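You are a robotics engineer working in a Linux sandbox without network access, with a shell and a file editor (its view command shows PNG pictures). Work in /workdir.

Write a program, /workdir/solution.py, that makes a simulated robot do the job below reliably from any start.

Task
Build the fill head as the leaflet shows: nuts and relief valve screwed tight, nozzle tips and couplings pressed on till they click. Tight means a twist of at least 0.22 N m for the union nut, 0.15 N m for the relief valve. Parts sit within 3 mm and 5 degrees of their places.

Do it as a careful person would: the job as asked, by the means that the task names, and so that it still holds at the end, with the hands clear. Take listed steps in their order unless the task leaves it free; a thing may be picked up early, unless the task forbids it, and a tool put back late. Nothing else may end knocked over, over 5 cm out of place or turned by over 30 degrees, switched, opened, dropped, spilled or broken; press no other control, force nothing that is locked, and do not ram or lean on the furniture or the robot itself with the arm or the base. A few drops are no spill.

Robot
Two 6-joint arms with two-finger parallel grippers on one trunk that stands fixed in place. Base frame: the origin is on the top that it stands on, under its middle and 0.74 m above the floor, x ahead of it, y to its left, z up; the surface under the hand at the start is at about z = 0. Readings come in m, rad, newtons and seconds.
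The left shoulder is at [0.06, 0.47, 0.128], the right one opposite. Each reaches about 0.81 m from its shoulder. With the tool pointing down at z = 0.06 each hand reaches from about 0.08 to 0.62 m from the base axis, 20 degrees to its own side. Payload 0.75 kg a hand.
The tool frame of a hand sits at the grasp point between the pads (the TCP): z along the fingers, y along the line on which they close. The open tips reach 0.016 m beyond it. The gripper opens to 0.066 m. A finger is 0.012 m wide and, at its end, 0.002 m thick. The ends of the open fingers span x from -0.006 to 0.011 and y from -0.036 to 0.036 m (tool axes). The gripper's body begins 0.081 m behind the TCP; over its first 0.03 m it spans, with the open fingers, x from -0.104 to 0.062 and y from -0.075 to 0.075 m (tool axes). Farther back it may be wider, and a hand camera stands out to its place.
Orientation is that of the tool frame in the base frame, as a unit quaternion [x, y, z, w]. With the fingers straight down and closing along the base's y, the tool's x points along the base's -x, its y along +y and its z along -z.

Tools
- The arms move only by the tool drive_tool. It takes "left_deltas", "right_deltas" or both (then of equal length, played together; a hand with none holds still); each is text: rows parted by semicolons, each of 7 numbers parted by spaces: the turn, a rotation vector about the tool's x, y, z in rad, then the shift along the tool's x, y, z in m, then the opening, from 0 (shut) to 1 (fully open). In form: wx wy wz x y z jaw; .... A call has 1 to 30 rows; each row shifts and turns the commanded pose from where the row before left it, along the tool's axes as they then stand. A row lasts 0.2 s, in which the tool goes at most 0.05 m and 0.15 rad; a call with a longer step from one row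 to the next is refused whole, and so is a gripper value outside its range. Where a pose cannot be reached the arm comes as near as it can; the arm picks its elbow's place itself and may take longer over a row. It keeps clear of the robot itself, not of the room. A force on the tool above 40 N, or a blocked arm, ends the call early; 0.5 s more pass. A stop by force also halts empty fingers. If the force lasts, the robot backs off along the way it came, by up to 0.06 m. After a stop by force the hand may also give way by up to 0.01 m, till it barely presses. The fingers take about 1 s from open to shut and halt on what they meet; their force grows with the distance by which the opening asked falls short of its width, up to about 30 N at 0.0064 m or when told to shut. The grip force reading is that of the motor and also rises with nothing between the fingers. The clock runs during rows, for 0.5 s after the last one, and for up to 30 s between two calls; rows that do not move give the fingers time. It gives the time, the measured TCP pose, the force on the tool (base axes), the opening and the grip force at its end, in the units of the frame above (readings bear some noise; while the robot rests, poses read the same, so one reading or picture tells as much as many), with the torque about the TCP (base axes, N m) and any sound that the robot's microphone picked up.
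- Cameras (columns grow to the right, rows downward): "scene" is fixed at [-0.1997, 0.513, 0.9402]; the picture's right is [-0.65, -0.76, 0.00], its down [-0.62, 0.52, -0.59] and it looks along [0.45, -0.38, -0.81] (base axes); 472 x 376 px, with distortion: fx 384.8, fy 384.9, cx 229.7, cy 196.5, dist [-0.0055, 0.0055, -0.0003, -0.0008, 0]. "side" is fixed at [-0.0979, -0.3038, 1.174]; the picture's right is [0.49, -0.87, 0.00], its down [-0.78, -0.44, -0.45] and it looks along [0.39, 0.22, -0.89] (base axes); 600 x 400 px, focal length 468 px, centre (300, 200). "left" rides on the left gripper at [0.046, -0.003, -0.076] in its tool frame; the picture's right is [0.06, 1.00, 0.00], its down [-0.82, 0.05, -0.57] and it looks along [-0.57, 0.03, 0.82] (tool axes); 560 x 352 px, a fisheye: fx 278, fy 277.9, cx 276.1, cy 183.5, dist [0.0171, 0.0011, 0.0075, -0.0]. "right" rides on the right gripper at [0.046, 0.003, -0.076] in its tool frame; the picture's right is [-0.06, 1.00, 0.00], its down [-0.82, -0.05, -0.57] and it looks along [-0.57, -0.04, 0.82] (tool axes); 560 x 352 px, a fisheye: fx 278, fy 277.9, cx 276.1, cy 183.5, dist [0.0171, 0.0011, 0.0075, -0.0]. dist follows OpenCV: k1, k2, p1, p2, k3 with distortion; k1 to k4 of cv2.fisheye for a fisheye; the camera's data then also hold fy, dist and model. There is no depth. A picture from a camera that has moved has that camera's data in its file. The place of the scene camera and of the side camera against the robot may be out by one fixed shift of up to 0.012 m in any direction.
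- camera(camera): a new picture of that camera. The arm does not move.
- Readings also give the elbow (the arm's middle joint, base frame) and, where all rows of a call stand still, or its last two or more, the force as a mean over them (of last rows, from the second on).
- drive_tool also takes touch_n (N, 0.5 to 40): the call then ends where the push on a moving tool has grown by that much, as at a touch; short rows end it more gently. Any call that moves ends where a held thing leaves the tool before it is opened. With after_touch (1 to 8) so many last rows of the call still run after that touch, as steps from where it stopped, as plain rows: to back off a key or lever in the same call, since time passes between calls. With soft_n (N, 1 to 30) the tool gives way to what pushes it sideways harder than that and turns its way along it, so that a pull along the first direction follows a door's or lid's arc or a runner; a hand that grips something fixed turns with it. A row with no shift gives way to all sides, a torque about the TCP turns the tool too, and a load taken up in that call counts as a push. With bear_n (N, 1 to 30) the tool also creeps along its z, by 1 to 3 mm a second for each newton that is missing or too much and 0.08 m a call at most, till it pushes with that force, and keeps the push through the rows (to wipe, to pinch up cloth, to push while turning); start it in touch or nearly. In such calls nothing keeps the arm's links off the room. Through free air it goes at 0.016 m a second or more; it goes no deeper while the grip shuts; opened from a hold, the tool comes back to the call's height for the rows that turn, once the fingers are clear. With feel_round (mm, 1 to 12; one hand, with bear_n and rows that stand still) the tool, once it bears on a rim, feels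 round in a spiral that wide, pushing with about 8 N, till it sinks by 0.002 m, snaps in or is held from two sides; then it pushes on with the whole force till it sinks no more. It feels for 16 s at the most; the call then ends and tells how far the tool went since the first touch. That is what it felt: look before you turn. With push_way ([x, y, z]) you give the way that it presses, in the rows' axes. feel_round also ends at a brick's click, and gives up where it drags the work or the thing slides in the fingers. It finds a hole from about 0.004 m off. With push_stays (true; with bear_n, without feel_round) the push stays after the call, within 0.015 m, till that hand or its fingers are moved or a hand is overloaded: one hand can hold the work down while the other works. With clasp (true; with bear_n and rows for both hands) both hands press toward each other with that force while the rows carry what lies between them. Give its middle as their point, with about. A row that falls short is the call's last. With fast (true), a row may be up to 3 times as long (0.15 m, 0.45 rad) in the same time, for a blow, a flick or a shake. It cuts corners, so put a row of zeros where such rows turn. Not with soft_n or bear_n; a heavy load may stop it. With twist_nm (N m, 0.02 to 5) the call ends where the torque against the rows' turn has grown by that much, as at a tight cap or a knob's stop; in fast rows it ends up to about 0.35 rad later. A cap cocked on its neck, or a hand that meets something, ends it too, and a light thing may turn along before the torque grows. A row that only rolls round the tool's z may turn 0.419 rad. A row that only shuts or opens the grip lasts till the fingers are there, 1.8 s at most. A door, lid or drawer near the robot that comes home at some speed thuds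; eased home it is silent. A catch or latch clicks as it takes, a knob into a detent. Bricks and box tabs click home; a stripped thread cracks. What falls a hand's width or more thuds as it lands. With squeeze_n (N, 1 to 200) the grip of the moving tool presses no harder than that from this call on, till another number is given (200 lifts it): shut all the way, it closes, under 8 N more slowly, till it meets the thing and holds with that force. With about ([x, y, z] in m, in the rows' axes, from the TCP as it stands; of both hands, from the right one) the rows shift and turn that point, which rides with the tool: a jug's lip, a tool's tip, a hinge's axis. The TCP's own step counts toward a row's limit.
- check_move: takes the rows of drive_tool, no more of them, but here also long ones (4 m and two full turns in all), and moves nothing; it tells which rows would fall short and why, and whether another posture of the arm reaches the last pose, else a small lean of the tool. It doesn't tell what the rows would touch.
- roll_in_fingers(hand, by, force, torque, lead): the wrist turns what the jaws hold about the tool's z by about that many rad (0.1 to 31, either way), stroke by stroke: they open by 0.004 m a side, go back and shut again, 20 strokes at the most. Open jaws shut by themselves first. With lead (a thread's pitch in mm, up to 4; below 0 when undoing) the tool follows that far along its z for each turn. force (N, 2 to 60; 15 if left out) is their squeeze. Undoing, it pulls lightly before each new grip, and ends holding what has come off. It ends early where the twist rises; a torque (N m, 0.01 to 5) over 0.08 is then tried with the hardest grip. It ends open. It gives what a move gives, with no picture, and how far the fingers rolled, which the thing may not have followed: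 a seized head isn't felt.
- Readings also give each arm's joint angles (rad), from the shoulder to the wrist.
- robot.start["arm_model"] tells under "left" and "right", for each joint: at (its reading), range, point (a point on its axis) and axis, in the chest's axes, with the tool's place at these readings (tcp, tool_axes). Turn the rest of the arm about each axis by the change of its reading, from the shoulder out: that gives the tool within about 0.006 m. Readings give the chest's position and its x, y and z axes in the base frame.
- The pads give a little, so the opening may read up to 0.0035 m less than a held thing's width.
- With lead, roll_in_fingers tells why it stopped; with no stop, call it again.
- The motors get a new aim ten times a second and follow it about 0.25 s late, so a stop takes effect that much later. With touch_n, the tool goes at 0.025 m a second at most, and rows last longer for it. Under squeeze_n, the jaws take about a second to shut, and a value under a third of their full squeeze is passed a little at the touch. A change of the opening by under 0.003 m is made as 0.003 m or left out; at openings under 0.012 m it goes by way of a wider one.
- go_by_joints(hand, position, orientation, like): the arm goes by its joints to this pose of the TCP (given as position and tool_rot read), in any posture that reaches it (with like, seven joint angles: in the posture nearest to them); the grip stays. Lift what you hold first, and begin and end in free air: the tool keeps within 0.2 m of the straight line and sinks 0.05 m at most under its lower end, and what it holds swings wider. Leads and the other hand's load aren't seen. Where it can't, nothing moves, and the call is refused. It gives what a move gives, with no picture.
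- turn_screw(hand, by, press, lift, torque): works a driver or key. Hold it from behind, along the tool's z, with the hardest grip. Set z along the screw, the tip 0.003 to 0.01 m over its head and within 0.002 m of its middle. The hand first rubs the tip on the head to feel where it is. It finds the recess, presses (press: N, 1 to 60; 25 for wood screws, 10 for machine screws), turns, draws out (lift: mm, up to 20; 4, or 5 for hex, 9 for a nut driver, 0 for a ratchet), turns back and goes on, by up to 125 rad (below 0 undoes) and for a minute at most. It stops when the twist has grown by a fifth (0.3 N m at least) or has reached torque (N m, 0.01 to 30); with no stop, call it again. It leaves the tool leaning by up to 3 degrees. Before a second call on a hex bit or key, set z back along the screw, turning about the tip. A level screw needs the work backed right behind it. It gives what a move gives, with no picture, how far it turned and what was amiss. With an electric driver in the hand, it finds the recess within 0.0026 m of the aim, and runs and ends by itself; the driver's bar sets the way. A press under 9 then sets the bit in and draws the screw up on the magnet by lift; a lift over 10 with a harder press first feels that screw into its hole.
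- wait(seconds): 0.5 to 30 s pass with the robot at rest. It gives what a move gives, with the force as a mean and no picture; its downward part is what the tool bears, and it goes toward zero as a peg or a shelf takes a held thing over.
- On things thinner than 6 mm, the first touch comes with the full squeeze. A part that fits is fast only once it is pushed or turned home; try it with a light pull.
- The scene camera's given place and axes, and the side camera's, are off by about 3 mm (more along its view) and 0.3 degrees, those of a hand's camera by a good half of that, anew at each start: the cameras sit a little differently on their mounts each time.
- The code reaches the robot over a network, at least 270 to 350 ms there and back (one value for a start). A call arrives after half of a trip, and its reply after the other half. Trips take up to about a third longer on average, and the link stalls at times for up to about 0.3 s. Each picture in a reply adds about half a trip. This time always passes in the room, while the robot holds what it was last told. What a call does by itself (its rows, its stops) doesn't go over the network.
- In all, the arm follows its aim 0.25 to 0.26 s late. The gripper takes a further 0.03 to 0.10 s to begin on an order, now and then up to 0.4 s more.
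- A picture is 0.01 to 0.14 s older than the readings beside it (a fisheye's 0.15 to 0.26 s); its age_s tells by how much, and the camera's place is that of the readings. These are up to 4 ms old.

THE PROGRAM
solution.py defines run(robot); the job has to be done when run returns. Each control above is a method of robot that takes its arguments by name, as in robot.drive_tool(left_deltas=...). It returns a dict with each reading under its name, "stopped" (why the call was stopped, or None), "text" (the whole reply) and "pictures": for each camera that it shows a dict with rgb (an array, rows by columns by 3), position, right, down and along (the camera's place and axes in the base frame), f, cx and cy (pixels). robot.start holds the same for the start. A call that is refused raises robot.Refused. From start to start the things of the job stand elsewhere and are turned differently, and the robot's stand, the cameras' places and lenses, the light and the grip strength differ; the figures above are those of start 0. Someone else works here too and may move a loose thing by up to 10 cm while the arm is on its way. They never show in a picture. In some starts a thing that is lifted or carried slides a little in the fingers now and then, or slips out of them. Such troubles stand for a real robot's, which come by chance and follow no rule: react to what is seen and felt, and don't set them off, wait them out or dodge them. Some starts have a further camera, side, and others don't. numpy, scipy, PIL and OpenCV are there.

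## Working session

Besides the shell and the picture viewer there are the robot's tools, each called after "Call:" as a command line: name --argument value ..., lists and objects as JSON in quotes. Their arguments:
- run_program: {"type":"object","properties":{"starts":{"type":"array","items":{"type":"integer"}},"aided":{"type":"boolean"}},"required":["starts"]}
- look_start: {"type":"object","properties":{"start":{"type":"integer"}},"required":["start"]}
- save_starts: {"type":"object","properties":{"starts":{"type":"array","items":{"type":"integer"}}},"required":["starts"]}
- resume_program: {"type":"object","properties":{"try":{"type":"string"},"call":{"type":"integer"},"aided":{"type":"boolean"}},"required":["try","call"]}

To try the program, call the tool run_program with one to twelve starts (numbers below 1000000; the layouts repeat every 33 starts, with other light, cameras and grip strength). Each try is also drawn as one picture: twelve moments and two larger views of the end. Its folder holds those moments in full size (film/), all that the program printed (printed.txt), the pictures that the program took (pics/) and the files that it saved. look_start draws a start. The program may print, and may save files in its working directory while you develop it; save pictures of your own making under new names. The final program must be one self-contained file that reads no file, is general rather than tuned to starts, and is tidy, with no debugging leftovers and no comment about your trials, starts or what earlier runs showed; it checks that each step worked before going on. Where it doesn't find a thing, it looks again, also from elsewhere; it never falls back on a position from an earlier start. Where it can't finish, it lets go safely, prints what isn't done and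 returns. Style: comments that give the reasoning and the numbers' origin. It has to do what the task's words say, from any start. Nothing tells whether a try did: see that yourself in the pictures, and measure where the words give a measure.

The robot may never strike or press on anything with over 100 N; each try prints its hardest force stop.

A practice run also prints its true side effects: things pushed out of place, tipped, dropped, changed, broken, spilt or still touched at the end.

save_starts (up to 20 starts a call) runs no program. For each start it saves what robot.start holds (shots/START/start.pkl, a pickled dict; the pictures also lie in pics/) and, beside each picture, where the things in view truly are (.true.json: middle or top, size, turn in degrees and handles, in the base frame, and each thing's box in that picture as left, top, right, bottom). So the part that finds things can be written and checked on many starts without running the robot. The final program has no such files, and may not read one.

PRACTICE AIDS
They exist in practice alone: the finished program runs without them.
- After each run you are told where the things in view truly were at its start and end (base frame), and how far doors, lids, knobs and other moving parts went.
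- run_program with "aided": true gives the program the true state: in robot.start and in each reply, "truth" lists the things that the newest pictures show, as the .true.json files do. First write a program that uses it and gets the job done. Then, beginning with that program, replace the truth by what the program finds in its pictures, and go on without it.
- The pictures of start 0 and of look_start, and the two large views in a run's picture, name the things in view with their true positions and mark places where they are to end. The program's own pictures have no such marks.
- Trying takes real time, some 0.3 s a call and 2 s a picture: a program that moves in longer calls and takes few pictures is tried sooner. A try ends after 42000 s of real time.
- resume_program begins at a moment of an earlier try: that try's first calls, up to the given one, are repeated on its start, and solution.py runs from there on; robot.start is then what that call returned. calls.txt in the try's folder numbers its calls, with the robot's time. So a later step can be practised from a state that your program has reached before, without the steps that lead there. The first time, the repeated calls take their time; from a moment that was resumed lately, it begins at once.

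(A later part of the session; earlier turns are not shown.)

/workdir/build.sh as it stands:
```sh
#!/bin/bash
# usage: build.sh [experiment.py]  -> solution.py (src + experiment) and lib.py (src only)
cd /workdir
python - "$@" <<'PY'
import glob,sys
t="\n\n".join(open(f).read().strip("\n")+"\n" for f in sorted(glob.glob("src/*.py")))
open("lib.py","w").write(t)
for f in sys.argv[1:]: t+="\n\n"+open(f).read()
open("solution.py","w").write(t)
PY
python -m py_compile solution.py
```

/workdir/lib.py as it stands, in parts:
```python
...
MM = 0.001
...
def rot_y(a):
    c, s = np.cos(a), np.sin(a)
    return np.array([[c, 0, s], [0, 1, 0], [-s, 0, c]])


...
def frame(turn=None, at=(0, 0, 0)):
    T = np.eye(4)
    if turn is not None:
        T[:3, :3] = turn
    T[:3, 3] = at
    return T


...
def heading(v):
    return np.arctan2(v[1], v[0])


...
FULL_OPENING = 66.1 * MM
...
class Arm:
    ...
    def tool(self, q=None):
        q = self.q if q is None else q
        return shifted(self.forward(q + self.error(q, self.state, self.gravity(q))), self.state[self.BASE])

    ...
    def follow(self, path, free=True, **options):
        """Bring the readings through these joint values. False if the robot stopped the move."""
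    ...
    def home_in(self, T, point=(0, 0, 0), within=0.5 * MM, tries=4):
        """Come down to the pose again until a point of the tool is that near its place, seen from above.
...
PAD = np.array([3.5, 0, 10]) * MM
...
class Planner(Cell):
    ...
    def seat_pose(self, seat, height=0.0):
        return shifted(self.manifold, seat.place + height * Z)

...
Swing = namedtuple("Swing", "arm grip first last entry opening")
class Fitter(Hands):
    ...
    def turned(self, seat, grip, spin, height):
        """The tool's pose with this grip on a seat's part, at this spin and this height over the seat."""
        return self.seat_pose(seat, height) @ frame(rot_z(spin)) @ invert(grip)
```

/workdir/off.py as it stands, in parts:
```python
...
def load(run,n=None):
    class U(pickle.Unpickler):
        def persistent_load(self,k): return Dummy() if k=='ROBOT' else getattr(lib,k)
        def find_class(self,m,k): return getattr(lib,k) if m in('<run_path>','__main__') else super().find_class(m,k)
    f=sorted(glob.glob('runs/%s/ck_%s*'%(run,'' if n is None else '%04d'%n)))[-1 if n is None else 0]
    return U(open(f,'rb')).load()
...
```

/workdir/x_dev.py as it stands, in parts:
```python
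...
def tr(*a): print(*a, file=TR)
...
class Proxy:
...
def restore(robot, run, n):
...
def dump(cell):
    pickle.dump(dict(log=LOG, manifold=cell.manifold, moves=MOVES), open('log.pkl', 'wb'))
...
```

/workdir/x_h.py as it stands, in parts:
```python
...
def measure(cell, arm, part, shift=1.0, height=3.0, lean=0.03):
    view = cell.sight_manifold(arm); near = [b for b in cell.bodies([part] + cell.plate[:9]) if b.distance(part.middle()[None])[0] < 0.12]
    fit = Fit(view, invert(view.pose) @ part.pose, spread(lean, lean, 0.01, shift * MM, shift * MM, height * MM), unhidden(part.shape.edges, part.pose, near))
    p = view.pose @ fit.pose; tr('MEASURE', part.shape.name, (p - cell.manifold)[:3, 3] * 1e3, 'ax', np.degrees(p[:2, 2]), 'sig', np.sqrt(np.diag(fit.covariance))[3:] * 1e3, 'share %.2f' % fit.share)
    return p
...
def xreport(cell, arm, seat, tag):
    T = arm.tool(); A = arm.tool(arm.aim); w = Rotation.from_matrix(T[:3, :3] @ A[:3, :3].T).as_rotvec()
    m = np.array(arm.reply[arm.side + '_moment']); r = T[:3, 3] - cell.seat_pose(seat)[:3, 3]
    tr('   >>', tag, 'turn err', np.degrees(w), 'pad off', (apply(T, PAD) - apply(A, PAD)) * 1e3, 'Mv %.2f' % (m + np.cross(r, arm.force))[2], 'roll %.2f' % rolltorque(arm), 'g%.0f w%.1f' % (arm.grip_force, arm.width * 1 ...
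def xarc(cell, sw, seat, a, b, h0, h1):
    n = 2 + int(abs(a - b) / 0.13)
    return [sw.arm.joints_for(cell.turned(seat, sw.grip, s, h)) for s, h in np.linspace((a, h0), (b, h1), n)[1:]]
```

Call:
resume_program --try "027_start0" --call 444

```text
start 0: the program ran to its end; ended at 1426 s after 217 calls; force stops 0; side effects: fh nut is still touched; picture: runs/028_start0/film.png
truly, at the start (base frame, m): fill tube middle [0.319, 0.345, 0.066], turned -92.0 degrees; can bell middle [0.364, -0.358, 0.015], turned 137.0 degrees; fill tube middle [0.318, 0.3, 0.066], turned -92.0 degrees; can bell middle [0.578, -0.431, 0.015], turned -54.0 degrees; fill tube middle [0.316, 0.256, 0.066], turned -92.0 degrees; can bell middle [0.346, -0.628, 0.015], turned -25.0 degrees; fill tube middle [0.314, 0.211, 0.066], turned -92.0 degrees; can bell middle [0.146, -0.215, 0.015], turned 42.0 degrees; union nut middle [0.078, 0.276, 0.009], turned -59.0 degrees; nozzle tip middle [0.31, -0.492, 0.009], turned -25.0 degrees; union nut middle [0.428, 0.018, 0.009], turned -163.0 degrees; nozzle tip middle [0.421, -0.251, 0.009], turned -155.0 degrees; union nut middle [0.587, 0.28, 0.009], turned 36.0 degrees; nozzle tip middle [0.25, -0.299, 0.009], turned -113.0 degrees; union nut middle [0.459, 0.182, 0.009], turned -136.0 degrees; nozzle tip middle [0.476, -0.373, 0.009], turned -123.0 degrees
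truly, at the end (base frame, m): fill tube middle [0.332, 0.025, 0.102], turned -121.0 degrees; can bell middle [0.364, -0.358, 0.015], turned 137.0 degrees; fill tube middle [0.332, -0.045, 0.102], turned -79.0 degrees; can bell middle [0.578, -0.431, 0.015], turned -54.0 degrees; fill tube middle [0.332, -0.115, 0.102], turned 117.0 degrees; can bell middle [0.346, -0.628, 0.015], turned -25.0 degrees; fill tube middle [0.332, -0.185, 0.102], turned 117.0 degrees; can bell middle [0.146, -0.215, 0.015], turned 42.0 degrees; union nut middle [0.332, -0.115, 0.063], turned -46.0 degrees; nozzle tip middle [0.31, -0.492, 0.009], turned -25.0 degrees; union nut middle [0.332, -0.185, 0.057], turned 131.0 degrees; nozzle tip middle [0.421, -0.251, 0.009], turned -155.0 degrees; union nut middle [0.587, 0.28, 0.009], turned 36.0 degrees; nozzle tip middle [0.25, -0.299, 0.009], turned -113.0 degrees; union nut middle [0.332, -0.045, 0.057], turned -10.0 degrees; nozzle tip middle [0.476, -0.373, 0.009], turned -123.0 degrees
Traceback (most recent call last):
  File "solution.py", line 1689, in run
    arm.follow(xarc(cell, sw, seat, at, sw.first, h, h)); xreport(cell, arm, seat, 'back'); at = sw.last
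    ~~~~~~~~~~^^^^^^^^^^^^^^^^^^^^^^^^^^^^^^^^^^^^^^^^^^
  File "solution.py", line 946, in follow
    self.direction = np.where(abs(q - self.aim) > 1.2e-3, np.sign(q - self.aim), self.direction)
                                  ~~^~~~~~~~~~
TypeError: unsupported operand type(s) for -: 'NoneType' and 'float'
```

```bash
cd /workdir; grep -E "MEASURE|>> (turned)|heard|^right|^left|LEG|height|check" runs/028_start0/trace.txt | sed -E 's/ +/ /g' | cut -c1-170; grep ">> back" runs/028_start0/trace.txt | sed -n '10~4p' | sed -E 's/ +/ /g'
```

```text
 >> turned 8 1 turn err [0.3 0.1 0.3] pad off [-0.9 1.1 -0.5] Mv 0.25 roll -0.11 g8 w33.8
 >> turned 16 1 turn err [0.4 0. 0.7] pad off [-2.5 2. 0.3] Mv 0.24 roll -0.12 g16 w33.4
 >> turned 16 0 turn err [ 0.3 -0.4 0.7] pad off [0.6 0.6 0. ] Mv 0.30 roll -0.15 g17 w33.8
 >> turned 16 6 turn err [0.3 0.4 0.6] pad off [-2.5 1.8 -0.1] Mv 0.30 roll -0.11 g17 w33.4
 >> turned 24 1 turn err [0.3 0.2 0.9] pad off [-1.3 1.3 -0.2] Mv 0.34 roll -0.16 g24 w33.4
 >> turned 200 1 turn err [ 0.5 -0.3 1.3] pad off [-1.7 1.3 -0.2] Mv 0.44 roll -0.29 g30 w33.4
 >> turned 200 0 turn err [ 0.4 -0.2 1.3] pad off [-1. 1.4 -0.3] Mv 0.40 roll -0.28 g30 w33.4
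 >> turned 200 6 turn err [0.4 0. 1.2] pad off [-1.5 1.2 0.6] Mv 0.40 roll -0.31 g30 w33.4
 >> turned 200 1 turn err [ 0.6 -0. 1.2] pad off [-1.6 1.2 -0.2] Mv 0.42 roll -0.24 g30 w33.4
MEASURE union nut [ 21.8 -104.6 48.3] ax [-0.1 -0. ] sig [0.3 0.2 0.2] share 0.61
=== checkpoint 464 tight
LEG union nut 2 1 left -37 1.6 2.3 q [-1.29, 0.75, 1.06, 0.7, 1.23, -1.53]
height 0.5
MEASURE union nut [22. 35. 54.] ax [-0. -0.] sig [1. 1. 3.] share 0.00
=== checkpoint 511 on
right -37 [549. 519. 528.]
MEASURE union nut [22. 34.9 54.7] ax [0. 0.] sig [0.3 0.1 0.1] share 0.91
 >> turned turn err [0.4 0.1 0.5] pad off [-0.6 1. 1.2] Mv 0.15 roll -0.13 g30 w32.7
 >> turned turn err [ 0.2 -0. 0.6] pad off [-1.7 1.3 0.5] Mv 0.17 roll -0.11 g30 w33.1
 >> turned turn err [0.2 0.2 0.5] pad off [-1.1 1.5 0.4] Mv 0.25 roll -0.12 g30 w33.1
 >> turned turn err [ 0.2 -0. 0.7] pad off [-1.2 1.1 -0.7] Mv 0.19 roll -0.12 g30 w33.4
MEASURE union nut [22. 34.8 54. ] ax [-0.1 0. ] sig [0.3 0.1 0.1] share 0.92
 >> turned turn err [0.2 0. 0.2] pad off [-1.2 1.2 -0.6] Mv 0.21 roll -0.05 g30 w33.4
 >> turned turn err [ 0.2 -0. 0.6] pad off [-1.1 1.3 -0.6] Mv 0.17 roll -0.12 g30 w33.4
 >> turned turn err [ 0.2 -0.3 0.4] pad off [-0.7 1.2 1. ] Mv 0.20 roll -0.05 g30 w33.4
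 >> turned turn err [ 0.2 -0.1 0.3] pad off [-1. 1.1 0.4] Mv 0.21 roll -0.09 g31 w33.1
MEASURE union nut [22. 34.9 53.4] ax [-0. 0.1] sig [0.3 0.1 0.1] share 0.88
 >> turned turn err [0.2 0. 0.4] pad off [-1.5 1.4 0.5] Mv 0.22 roll -0.07 g30 w33.1
 >> turned turn err [ 0.2 -0.1 0.5] pad off [-1.2 1.1 1.1] Mv 0.19 roll -0.01 g30 w32.7
 >> turned turn err [0.3 0.1 0.4] pad off [-1.1 1.2 -0.1] Mv 0.19 roll -0.07 g30 w32.7
 >> turned turn err [ 0.3 -0.1 0.3] pad off [-1.1 1.2 -0. ] Mv 0.21 roll -0.05 g31 w32.7
MEASURE union nut [21.8 34.8 52.7] ax [0. 0.1] sig [0.3 0.1 0.1] share 0.88
 >> turned turn err [0.2 0. 0.2] pad off [-1.5 1.3 1.1] Mv 0.21 roll 0.04 g30 w32.7
 >> turned turn err [0.4 0.1 0.9] pad off [-0.8 1.1 -0.1] Mv 0.22 roll -0.17 g30 w32.7
 >> turned turn err [ 0.4 -0.2 0.5] pad off [-1. 1.2 -0.9] Mv 0.18 roll -0.03 g30 w32.7
 >> turned turn err [ 0.3 -0.3 0.2] pad off [-1.5 1. -0.2] Mv 0.19 roll -0.05 g30 w33.1
MEASURE union nut [21.9 34.6 52.1] ax [-0.1 0.1] sig [0.3 0.1 0.1] share 0.83
 >> turned turn err [ 0.4 -0.2 0.1] pad off [-1. 1.2 0.8] Mv 0.17 roll 0.05 g30 w33.1
 >> turned turn err [ 0.2 -0.3 0.2] pad off [-0.8 1.2 0.4] Mv 0.20 roll -0.05 g30 w33.1
 >> turned turn err [ 0.1 -0.1 0.3] pad off [-1.3 1.4 0.5] Mv 0.22 roll -0.06 g30 w33.4
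 >> turned turn err [ 0.3 -0. 0.3] pad off [-1. 1.2 -0.5] Mv 0.20 roll -0.02 g31 w33.4
MEASURE union nut [21.9 34.7 51.4] ax [-0.2 0. ] sig [0.3 0.1 0.1] share 0.85
 >> turned turn err [0.3 0.1 0.3] pad off [-1.9 1.6 0.6] Mv 0.18 roll -0.03 g30 w33.4
 >> turned turn err [0.3 0.1 0.3] pad off [-2.1 1.5 -0.1] Mv 0.13 roll -0.01 g30 w33.1
 >> turned turn err [0.2 0.2 0.4] pad off [-1.7 1.4 0.8] Mv 0.23 roll -0.05 g30 w33.1
 >> turned turn err [ 0.2 -0. 0.4] pad off [-1.6 1.4 -0.1] Mv 0.17 roll -0.03 g30 w32.3
MEASURE union nut [21.9 34.5 51. ] ax [0.1 0. ] sig [0.3 0.1 0.1] share 0.88
 >> turned turn err [ 0.2 -0. 0.2] pad off [-1.2 1. -0.6] Mv 0.21 roll -0.01 g30 w32.3
 >> turned turn err [ 0.2 -0.1 0.5] pad off [-1.5 1.5 0.6] Mv 0.23 roll -0.06 g30 w32.7
 >> turned turn err [ 0.2 -0.1 0.5] pad off [-0.8 0.9 0.9] Mv 0.22 roll -0.09 g30 w32.7
 >> turned turn err [ 0.2 -0. 0.2] pad off [-0.6 0.8 0.2] Mv 0.21 roll 0.01 g30 w32.7
MEASURE union nut [22. 34.8 50.2] ax [-0.1 0.1] sig [0.3 0.1 0.1] share 0.83
 >> turned turn err [ 0. -0.1 0.7] pad off [-1.4 1.3 1. ] Mv 0.22 roll -0.08 g30 w33.1
 >> turned turn err [ 0. -0. 0.7] pad off [-0.8 1.1 -0.8] Mv 0.22 roll -0.18 g30 w33.1
 >> turned turn err [ 0.2 -0.3 0.2] pad off [-0.9 1.2 1. ] Mv 0.21 roll 0.00 g30 w33.1
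 >> turned turn err [ 0.1 -0. 0.6] pad off [-0.6 0.8 -0.5] Mv 0.17 roll -0.14 g29 w33.1
MEASURE union nut [22. 34.3 49.8] ax [-0.1 0.2] sig [0.3 0.1 0.1] share 0.80
 >> turned turn err [ 0.2 -0.1 0.1] pad off [-0.6 1.1 0.5] Mv 0.22 roll 0.02 g30 w33.1
 >> turned turn err [0.2 0.1 0.6] pad off [-1. 1.2 -0. ] Mv 0.22 roll -0.01 g29 w33.1
 >> turned turn err [ 0.2 -0. 0.2] pad off [-0.9 0.8 0.6] Mv 0.20 roll -0.01 g30 w33.1
 >> turned turn err [ 0.1 -0.2 0.2] pad off [-0.7 0.7 0.2] Mv 0.23 roll -0.04 g30 w33.4
MEASURE union nut [22. 34.3 49. ] ax [-0.1 0.2] sig [0.3 0.1 0.1] share 0.78
 >> turned turn err [ 0.2 -0.1 0.3] pad off [-0.7 0.8 1.5] Mv 0.21 roll -0.04 g30 w33.4
 >> turned turn err [ 0.2 -0.1 -0. ] pad off [ 0.2 0.3 -0. ] Mv 0.21 roll -0.00 g30 w33.4
 >> turned turn err [0.3 0. 1.5] pad off [-3.8 2.2 0.7] Mv 0.45 roll -0.20 g30 w32.3
 >> turned turn err [ 0. -0.2 1.1] pad off [-3.6 2.1 0.4] Mv 0.28 roll -0.13 g30 w32.7
MEASURE union nut [22. 34.2 48.7] ax [-0.1 0.2] sig [0.3 0.1 0.1] share 0.76
 >> turned turn err [0.3 0.1 0.6] pad off [-1.6 1.2 0.3] Mv 0.24 roll -0.05 g30 w32.7
 >> turned turn err [0.4 0. 1.6] pad off [-7.1 3.3 -0.1] Mv 0.39 roll -0.24 g30 w32.3
 >> turned turn err [ 0.3 -0.4 0.1] pad off [ 1.5 -0.1 0.5] Mv 0.31 roll -0.06 g30 w32.7
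MEASURE union nut [21.6 34.8 47.9] ax [-0.5 -0. ] sig [0.3 0.1 0.1] share 0.83
=== checkpoint 617 tight
LEG union nut 3 1 right -52 2.7 1.8 q [0.62, 0.75, 1.2, 0.71, 1.79, -2.26]
height 0.6
MEASURE union nut [ 22. -35. 54.] ax [ 0. -0.] sig [1. 1. 3.] share 0.00
=== checkpoint 653 on
right -45 [201. 150. 174.]
MEASURE union nut [ 21.6 -34. 54.3] ax [-0.3 0. ] sig [0.3 0.1 0.1] share 0.94
 >> turned turn err [ 0.2 -0.1 0.5] pad off [-1.5 1.8 -0.8] Mv 0.24 roll -0.12 g30 w32.3
 >> back turn err [-0.1 -0.2 -0. ] pad off [ 2.2 -0.8 0.5] Mv -0.23 roll 0.02 g0 w42.2
 >> back turn err [-0. 0. 0.1] pad off [-0.1 -0.1 0.3] Mv -0.16 roll 0.01 g0 w42.2
 >> back turn err [-0.1 -0.1 -0.3] pad off [-0.3 0.6 -0.4] Mv -0.13 roll -0.02 g0 w42.2
 >> back turn err [-0.1 0.1 -0.1] pad off [-0. -0.2 -0. ] Mv -0.12 roll -0.03 g0 w42.6
 >> back turn err [-0. 0. -0.] pad off [-0.8 -0.1 0.2] Mv -0.16 roll 0.02 g0 w41.8
 >> back turn err [0.1 0.1 0.1] pad off [-0.1 -0.2 -0.3] Mv -0.15 roll 0.00 g0 w42.2
 >> back turn err [ 0.1 -0. 0.2] pad off [ 0.2 0.4 -0.2] Mv -0.10 roll -0.04 g0 w42.6
 >> back turn err [0.1 0. 0.1] pad off [-0.2 -0.2 -0.1] Mv -0.18 roll -0.00 g0 w41.8
 >> back turn err [-0. 0.1 -0.1] pad off [ 0.5 -0.1 0.1] Mv -0.18 roll -0.03 g0 w42.2
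 >> back turn err [0.1 0. 0.3] pad off [ 0.2 -0.2 0.4] Mv -0.15 roll -0.01 g0 w42.2
 >> back turn err [-0.1 -0.1 0.1] pad off [-0.1 0. 0.2] Mv -0.16 roll 0.01 g0 w41.8
```

```bash
cd /workdir; cat > x_e.py <<'E'
def run(robot):
    robot = Proxy(robot); cell = restore(robot, '027_start0', 444); cell.__class__ = Fitter; L, R = cell.arms; M = cell.manifold; P = cell.parts; S = cell.seats
    try:
        seat = S[5]; part = seat.part; arm = R; at = np.radians(548)
        for lean, padz, waist in ((-30, 10, 12), (-30, 4, 13), (-37, 10, 9), (-37, 4, 13), (-45, 10, 12), (-45, 2, 13)):
            turn = rot_y(np.pi - np.radians(lean)); grip = frame(turn, np.array([3, 0, padz]) * MM - waist * MM * turn[:, 2])
            sw = Swing(R, grip, np.radians(548), np.radians(518), np.radians(540), 42 * MM); tr('>> GRIP', lean, padz, waist)
            for jaw, opt in ((1, {}), (0, {}), (0, dict(twist_nm=0.25)), (0, dict(twist_nm=0.4)), (0, dict(twist_nm=0.6))):
                arm.jaw = sw.opening / FULL_OPENING
                arm.follow(xarc(cell, sw, seat, at, sw.first, 0, 0)); arm.home_in(cell.turned(seat, grip, sw.first, 0), PAD, 1.2 * MM, 2)
                arm.jaw *= jaw
                ok = arm.follow(xarc(cell, sw, seat, sw.first, sw.last, 0, 0), free=False, squeeze_n=200, **opt); xreport(cell, arm, seat, 'turned %d %s %s' % (jaw, opt, ok))
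                at = sw.last
                if not ok:
                    at = heading((arm.tool() @ grip)[:3, 0]) % (2 * np.pi) + 2 * np.pi; tr('>> at', np.degrees(at), arm.reply['stopped'])
                    break_ = False
                elif opt: break
        arm.jaw = sw.opening / FULL_OPENING; arm.follow(xarc(cell, sw, seat, at, sw.first, 0, 0))
        part.pose = cell.seat_pose(seat); measure(cell, arm, part, 0.5, 3, 0.01)
    except Exception: traceback.print_exc()
    finally: dump(cell)
E
./build.sh x_dev.py x_h.py x_e.py
```

```text
(no output)
```

Call:
resume_program --try "027_start0" --call 444

```text
start 0: the program ran to its end; ended at 1129 s after 81 calls; force stops 0; side effects: none; picture: runs/029_start0/film.png
truly, at the start (base frame, m): fill tube middle [0.319, 0.345, 0.066], turned -92.0 degrees; can bell middle [0.364, -0.358, 0.015], turned 137.0 degrees; fill tube middle [0.318, 0.3, 0.066], turned -92.0 degrees; can bell middle [0.578, -0.431, 0.015], turned -54.0 degrees; fill tube middle [0.316, 0.256, 0.066], turned -92.0 degrees; can bell middle [0.346, -0.628, 0.015], turned -25.0 degrees; fill tube middle [0.314, 0.211, 0.066], turned -92.0 degrees; can bell middle [0.146, -0.215, 0.015], turned 42.0 degrees; union nut middle [0.078, 0.276, 0.009], turned -59.0 degrees; nozzle tip middle [0.31, -0.492, 0.009], turned -25.0 degrees; union nut middle [0.428, 0.018, 0.009], turned -163.0 degrees; nozzle tip middle [0.421, -0.251, 0.009], turned -155.0 degrees; union nut middle [0.587, 0.28, 0.009], turned 36.0 degrees; nozzle tip middle [0.25, -0.299, 0.009], turned -113.0 degrees; union nut middle [0.459, 0.182, 0.009], turned -136.0 degrees; nozzle tip middle [0.476, -0.373, 0.009], turned -123.0 degrees
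truly, at the end (base frame, m): fill tube middle [0.332, 0.025, 0.102], turned -121.0 degrees; can bell middle [0.364, -0.358, 0.015], turned 137.0 degrees; fill tube middle [0.332, -0.045, 0.102], turned -72.0 degrees; can bell middle [0.578, -0.431, 0.015], turned -54.0 degrees; fill tube middle [0.332, -0.115, 0.102], turned 116.0 degrees; can bell middle [0.346, -0.628, 0.015], turned -25.0 degrees; fill tube middle [0.332, -0.185, 0.102], turned 117.0 degrees; can bell middle [0.146, -0.215, 0.015], turned 42.0 degrees; union nut middle [0.078, 0.276, 0.009], turned -59.0 degrees; nozzle tip middle [0.31, -0.492, 0.009], turned -25.0 degrees; union nut middle [0.332, -0.185, 0.057], turned 132.0 degrees; nozzle tip middle [0.421, -0.251, 0.009], turned -155.0 degrees; union nut middle [0.587, 0.28, 0.009], turned 36.0 degrees; nozzle tip middle [0.25, -0.299, 0.009], turned -113.0 degrees; union nut middle [0.459, 0.182, 0.009], turned -136.0 degrees; nozzle tip middle [0.476, -0.373, 0.009], turned -123.0 degrees
```

```bash
cd /workdir; grep -E "MEASURE|>> |heard|^right|^left|LEG|height|check" runs/029_start0/trace.txt | sed -E 's/ +/ /g' | cut -c1-190
```

```text
>> GRIP -30 10 12
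 >> turned 1 {} True turn err [ 0. -0.1 -0. ] pad off [ 0.7 -1. 0.3] Mv 0.18 roll -0.04 g0 w42.2
 >> turned 0 {} True turn err [0.5 0.1 1.2] pad off [-1.2 1. -0.2] Mv 0.37 roll -0.22 g30 w33.4
 >> turned 0 {'twist_nm': 0.25} False turn err [0. 0. 0.] pad off [0. 0. 0.] Mv -0.35 roll 0.13 g29 w32.7
>> at 536.2096810334575 stopped in row 4 (right hand): the torque grew by the amount asked; the commanded pose is now the measured one
 >> turned 0 {'twist_nm': 0.4} False turn err [0. 0. 0.] pad off [0. 0. 0.] Mv -0.37 roll 0.14 g30 w32.7
>> at 535.0985210877981 stopped in row 4 (right hand): the torque grew by the amount asked; the commanded pose is now the measured one
 >> turned 0 {'twist_nm': 0.6} True turn err [ 0.9 -0.3 1.5] pad off [-1.6 1.4 1.5] Mv 0.46 roll -0.26 g30 w33.4
>> GRIP -30 4 13
 >> turned 1 {} True turn err [ 0.4 -0.6 0.9] pad off [ 0.6 -0.3 -0.1] Mv 0.13 roll -0.04 g0 w42.6
 >> turned 0 {} True turn err [0.5 0.3 1.7] pad off [-5.4 3. -0.2] Mv 0.32 roll -0.21 g30 w32.3
 >> turned 0 {'twist_nm': 0.25} False turn err [0. 0. 0.] pad off [0. 0. 0.] Mv -0.49 roll 0.32 g30 w32.3
>> at 536.5379695732887 stopped in row 4 (right hand): the torque grew by the amount asked; the commanded pose is now the measured one
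 >> turned 0 {'twist_nm': 0.4} False turn err [0. 0. 0.] pad off [0. 0. 0.] Mv -0.33 roll 0.23 g30 w32.3
>> at 534.3281158973757 stopped in row 5 (right hand): the torque grew by the amount asked; the commanded pose is now the measured one
 >> turned 0 {'twist_nm': 0.6} True turn err [0.7 0.1 2. ] pad off [-5.8 2.8 1. ] Mv 0.30 roll -0.23 g30 w32.3
>> GRIP -37 10 9
 >> turned 1 {} True turn err [ 0.3 -0.3 0.6] pad off [0.9 0.2 0.3] Mv 0.15 roll -0.03 g0 w42.2
 >> turned 0 {} True turn err [0.3 0.8 1.9] pad off [-8. 3.8 -1.2] Mv 0.29 roll -0.20 g30 w32.3
 >> turned 0 {'twist_nm': 0.25} False turn err [0. 0. 0.] pad off [0. 0. 0.] Mv -0.51 roll 0.46 g30 w33.1
>> at 544.5366650658972 stopped in row 4 (right hand): the torque grew by the amount asked; the commanded pose is now the measured one
 >> turned 0 {'twist_nm': 0.4} False turn err [0. 0. 0.] pad off [0. 0. 0.] Mv -0.29 roll 0.09 g30 w32.7
>> at 536.4971886092213 stopped in row 4 (right hand): the torque grew by the amount asked; the commanded pose is now the measured one
 >> turned 0 {'twist_nm': 0.6} True turn err [ 0.7 -0.5 1.2] pad off [0.8 0.7 1.8] Mv 0.48 roll -0.17 g30 w33.4
>> GRIP -37 4 13
 >> turned 1 {} True turn err [ 0.3 -0.2 0.7] pad off [0.5 0.2 0.2] Mv 0.15 roll -0.03 g0 w42.2
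 >> turned 0 {} True turn err [0.5 0.7 1.6] pad off [-6.9 3.3 -0.1] Mv 0.32 roll -0.19 g30 w31.5
 >> turned 0 {'twist_nm': 0.25} False turn err [0. 0. 0.] pad off [0. 0. 0.] Mv -0.48 roll 0.30 g30 w31.9
>> at 537.6176783789516 stopped in row 4 (right hand): the torque grew by the amount asked; the commanded pose is now the measured one
 >> turned 0 {'twist_nm': 0.4} False turn err [0. 0. 0.] pad off [0. 0. 0.] Mv -0.28 roll 0.11 g31 w32.7
>> at 534.8131026590278 stopped in row 4 (right hand): the torque grew by the amount asked; the commanded pose is now the measured one
 >> turned 0 {'twist_nm': 0.6} True turn err [0.5 0.3 1.4] pad off [-6.9 3.5 0.1] Mv 0.30 roll -0.14 g30 w31.5
>> GRIP -45 10 12
 >> turned 1 {} True turn err [-0.1 -0.1 0.3] pad off [-0.2 0.2 0.6] Mv 0.21 roll -0.03 g0 w42.6
 >> turned 0 {} True turn err [0.7 0.3 1.9] pad off [-6.5 3.4 0.1] Mv 0.49 roll -0.29 g30 w33.1
 >> turned 0 {'twist_nm': 0.25} False turn err [0. 0. 0.] pad off [0. 0. 0.] Mv -0.49 roll 0.15 g30 w32.7
>> at 536.2898819764581 stopped in row 4 (right hand): the torque grew by the amount asked; the commanded pose is now the measured one
 >> turned 0 {'twist_nm': 0.4} False turn err [0. 0. 0.] pad off [0. 0. 0.] Mv -0.30 roll 0.05 g30 w32.7
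>> at 534.8273640227759 stopped in row 4 (right hand): the torque grew by the amount asked; the commanded pose is now the measured one
 >> turned 0 {'twist_nm': 0.6} True turn err [ 0.9 -0.8 1.1] pad off [-0.6 0.8 1.5] Mv 0.49 roll -0.14 g30 w33.4
>> GRIP -45 2 13
 >> turned 1 {} True turn err [ 0.1 -0.2 0.2] pad off [ 0.4 -0.2 0.5] Mv 0.17 roll -0.04 g0 w42.6
 >> turned 0 {} True turn err [0.7 0.3 1.3] pad off [-6.2 3.1 0.9] Mv 0.29 roll -0.13 g30 w31.2
 >> turned 0 {'twist_nm': 0.25} False turn err [0. 0. 0.] pad off [0. 0. 0.] Mv -0.46 roll 0.29 g30 w32.3
>> at 537.0337182554927 stopped in row 4 (right hand): the torque grew by the amount asked; the commanded pose is now the measured one
 >> turned 0 {'twist_nm': 0.4} True turn err [0.5 0.2 1.6] pad off [-5.4 2.7 -0.8] Mv 0.22 roll -0.04 g30 w31.5
MEASURE union nut [ 21.7 -104.6 48.3] ax [-0.1 -0.1] sig [0.4 0.2 0.1] share 0.76
```

```bash
cd /workdir; cat > x_e.py <<'E'
def run(robot):
    robot = Proxy(robot); cell = restore(robot, '027_start0', 444); cell.__class__ = Fitter; L, R = cell.arms; M = cell.manifold; P = cell.parts; S = cell.seats
    try:
        seat = S[5]; part = seat.part; arm = R; at = np.radians(548)
        for lean, padz, waist in ((-30, 10, 12), (-45, 10, 12)):
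            turn = rot_y(np.pi - np.radians(lean)); grip = frame(turn, np.array([3, 0, padz]) * MM - waist * MM * turn[:, 2])
            sw = Swing(R, grip, np.radians(548), np.radians(518), np.radians(540), 42 * MM); tr('>> GRIP', lean, padz, waist)
            arm.jaw = sw.opening / FULL_OPENING
            arm.follow(xarc(cell, sw, seat, at, sw.first, 0, 0)); arm.home_in(cell.turned(seat, grip, sw.first, 0), PAD, 1.2 * MM, 2)
            arm.jaw = 0; at = sw.first
            for k in range(14):
                ok = arm.follow(xarc(cell, sw, seat, at, at - 0.06, 0, 0), free=False, squeeze_n=200); at -= 0.06; xreport(cell, arm, seat, 'step %d' % k)
        for tw in (0.4, 0.25, 0.15):
            arm.jaw = sw.opening / FULL_OPENING; arm.follow(xarc(cell, sw, seat, at, sw.first, 0, 0))
            ok = arm.follow(xarc(cell, sw, seat, sw.first, sw.last, 0, 0), free=False, twist_nm=tw); xreport(cell, arm, seat, 'free %s %s' % (tw, ok)); at = heading((arm.tool() @ grip)[:3, 0]) % (2 * np.pi) + 2 * np.pi
    except Exception: traceback.print_exc()
    finally: dump(cell)
E
./build.sh x_dev.py x_h.py x_e.py
```

```text
(no output)
```

Call:
resume_program --try "027_start0" --call 444

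```text
start 0: the program ran to its end; ended at 1012 s after 36 calls; force stops 0; side effects: none; picture: runs/030_start0/film.png
truly, at the start (base frame, m): fill tube middle [0.319, 0.345, 0.066], turned -92.0 degrees; can bell middle [0.364, -0.358, 0.015], turned 137.0 degrees; fill tube middle [0.318, 0.3, 0.066], turned -92.0 degrees; can bell middle [0.578, -0.431, 0.015], turned -54.0 degrees; fill tube middle [0.316, 0.256, 0.066], turned -92.0 degrees; can bell middle [0.346, -0.628, 0.015], turned -25.0 degrees; fill tube middle [0.314, 0.211, 0.066], turned -92.0 degrees; can bell middle [0.146, -0.215, 0.015], turned 42.0 degrees; union nut middle [0.078, 0.276, 0.009], turned -59.0 degrees; nozzle tip middle [0.31, -0.492, 0.009], turned -25.0 degrees; union nut middle [0.428, 0.018, 0.009], turned -163.0 degrees; nozzle tip middle [0.421, -0.251, 0.009], turned -155.0 degrees; union nut middle [0.587, 0.28, 0.009], turned 36.0 degrees; nozzle tip middle [0.25, -0.299, 0.009], turned -113.0 degrees; union nut middle [0.459, 0.182, 0.009], turned -136.0 degrees; nozzle tip middle [0.476, -0.373, 0.009], turned -123.0 degrees
truly, at the end (base frame, m): fill tube middle [0.332, 0.025, 0.102], turned -121.0 degrees; can bell middle [0.364, -0.358, 0.015], turned 137.0 degrees; fill tube middle [0.332, -0.045, 0.102], turned -72.0 degrees; can bell middle [0.578, -0.431, 0.015], turned -54.0 degrees; fill tube middle [0.332, -0.115, 0.102], turned 116.0 degrees; can bell middle [0.346, -0.628, 0.015], turned -25.0 degrees; fill tube middle [0.332, -0.185, 0.102], turned 116.0 degrees; can bell middle [0.146, -0.215, 0.015], turned 42.0 degrees; union nut middle [0.078, 0.276, 0.009], turned -59.0 degrees; nozzle tip middle [0.31,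 -0.492, 0.009], turned -25.0 degrees; union nut middle [0.332, -0.185, 0.057], turned 128.0 degrees; nozzle tip middle [0.421, -0.251, 0.009], turned -155.0 degrees; union nut middle [0.587, 0.28, 0.009], turned 36.0 degrees; nozzle tip middle [0.25, -0.299, 0.009], turned -113.0 degrees; union nut middle [0.459, 0.182, 0.009], turned -136.0 degrees; nozzle tip middle [0.476, -0.373, 0.009], turned -123.0 degrees
```

```bash
cd /workdir; grep -E "MEASURE|>> |heard|^right|^left|LEG|height|check" runs/030_start0/trace.txt | sed -E 's/ +/ /g' | cut -c1-190
```

```text
>> GRIP -30 10 12
 >> step 0 turn err [0.1 0.2 0.5] pad off [-1. 1.4 0.2] Mv 0.27 roll -0.13 g30 w33.1
 >> step 1 turn err [0. 0.2 0.4] pad off [-0.7 1.6 0.1] Mv 0.19 roll -0.07 g30 w32.7
 >> step 2 turn err [ 0.3 -0. 1.3] pad off [-1.2 1.4 0. ] Mv 0.47 roll -0.23 g30 w32.7
 >> step 3 turn err [ 0.8 -0.3 2.1] pad off [-1.5 1.5 -0. ] Mv 0.62 roll -0.51 g30 w32.7
 >> step 4 turn err [ 1. -0.2 2.9] pad off [-1.9 1.6 -0.1] Mv 0.76 roll -0.58 g30 w32.7
 >> step 5 turn err [0.6 0.2 1.9] pad off [-1.2 1.7 -0.4] Mv 0.60 roll -0.50 g30 w33.1
 >> step 6 turn err [ 0.6 -0.1 1.8] pad off [-0.9 1.6 -0.4] Mv 0.55 roll -0.37 g30 w33.1
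 >> step 7 turn err [ 0.7 -0. 1.6] pad off [-0.6 1. -0.3] Mv 0.50 roll -0.34 g30 w33.4
 >> step 8 turn err [ 0.4 -0.1 1.5] pad off [-0.1 0.8 -0.4] Mv 0.49 roll -0.32 g30 w33.4
 >> step 9 turn err [ 0.2 -0.1 1. ] pad off [-0.2 0.8 -0.5] Mv 0.41 roll -0.26 g30 w33.4
 >> step 10 turn err [ 0.1 -0.3 0.6] pad off [ 0.1 0.2 -0.7] Mv 0.32 roll -0.12 g30 w33.1
 >> step 11 turn err [0.2 0.1 0.5] pad off [ 0.1 0.1 -0.6] Mv 0.28 roll -0.10 g30 w32.7
 >> step 12 turn err [ 0.6 -0.6 1.5] pad off [-0.5 0.4 -0.8] Mv 0.60 roll -0.32 g30 w32.7
 >> step 13 turn err [ 0.6 -0.4 2.6] pad off [-1. 0.6 -0.6] Mv 0.86 roll -0.66 g30 w32.7
>> GRIP -45 10 12
 >> step 0 turn err [0.4 0.2 0.9] pad off [-0.7 1.8 -0.6] Mv 0.40 roll -0.19 g31 w33.4
 >> step 1 turn err [0.2 0.1 0.8] pad off [-1.9 1.7 -0.5] Mv 0.24 roll -0.02 g30 w33.1
 >> step 2 turn err [0.2 0.3 0.5] pad off [-3.2 1.5 -0.4] Mv 0.26 roll -0.00 g30 w32.7
 >> step 3 turn err [0.3 0.2 1.1] pad off [-3.8 1.7 -0.6] Mv 0.47 roll -0.05 g30 w32.7
 >> step 4 turn err [ 0.4 -0. 1.8] pad off [-3.3 1.7 -0.9] Mv 0.59 roll -0.31 g30 w32.7
 >> step 5 turn err [ 0.9 -0. 1.6] pad off [-2.6 1.7 -0.9] Mv 0.67 roll -0.38 g30 w32.7
 >> step 6 turn err [ 0.7 -0.2 1.9] pad off [-3.3 1.9 -1. ] Mv 0.65 roll -0.31 g30 w33.1
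 >> step 7 turn err [0.7 0.2 1.6] pad off [-4.2 2. -0.7] Mv 0.59 roll -0.30 g30 w33.4
 >> step 8 turn err [0.7 0.3 1.8] pad off [-5.1 2.6 -0.7] Mv 0.57 roll -0.30 g30 w33.4
 >> step 9 turn err [0.6 0.3 1.9] pad off [-6. 3.1 -0.6] Mv 0.52 roll -0.29 g30 w33.1
 >> step 10 turn err [0.5 0.3 1.3] pad off [-6.7 4.3 -0.7] Mv 0.30 roll -0.16 g30 w32.7
 >> step 11 turn err [0.4 0.4 1.1] pad off [-6.1 4.2 -1.1] Mv 0.20 roll -0.06 g30 w32.3
 >> step 12 turn err [0.6 0.3 1.6] pad off [-5.4 3.8 -0.7] Mv 0.47 roll -0.18 g30 w32.3
 >> step 13 turn err [ 0.4 -0.1 1.3] pad off [-4.6 3.2 -0.9] Mv 0.68 roll -0.27 g30 w32.7
 >> free 0.4 True turn err [-0.2 -0.1 0.2] pad off [ 0.1 0.2 -0.3] Mv 0.17 roll -0.02 g0 w42.6
 >> free 0.25 True turn err [ 0.2 -0.1 0.2] pad off [-0.7 -0.1 0. ] Mv 0.13 roll -0.00 g0 w42.6
 >> free 0.15 True turn err [ 0.1 -0.2 0.3] pad off [ 0.1 -0.3 0.3] Mv 0.17 roll -0.01 g0 w42.6
```

```bash
cd /workdir; python - <<'E'
import pickle
s=pickle.load(open('shots/0/start.pkl','rb'))
print(s['arm_model']['left']['range'], s['arm_model']['right']['range'])
E
```

```text
[[-3.05433, 3.05433], [-1.81514, 1.22173], [0.0, 0.0], [0.03491, 3.10669], [-3.05433, 3.05433], [-1.8326, 2.19911], [-3.05433, 3.05433]] [[-3.05433, 3.05433], [-1.81514, 1.22173], [0.0, 0.0], [0.03491, 3.10669], [-3.05433, 3.05433], [-1.8326, 2.19911], [-3.05433, 3.05433]]
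```

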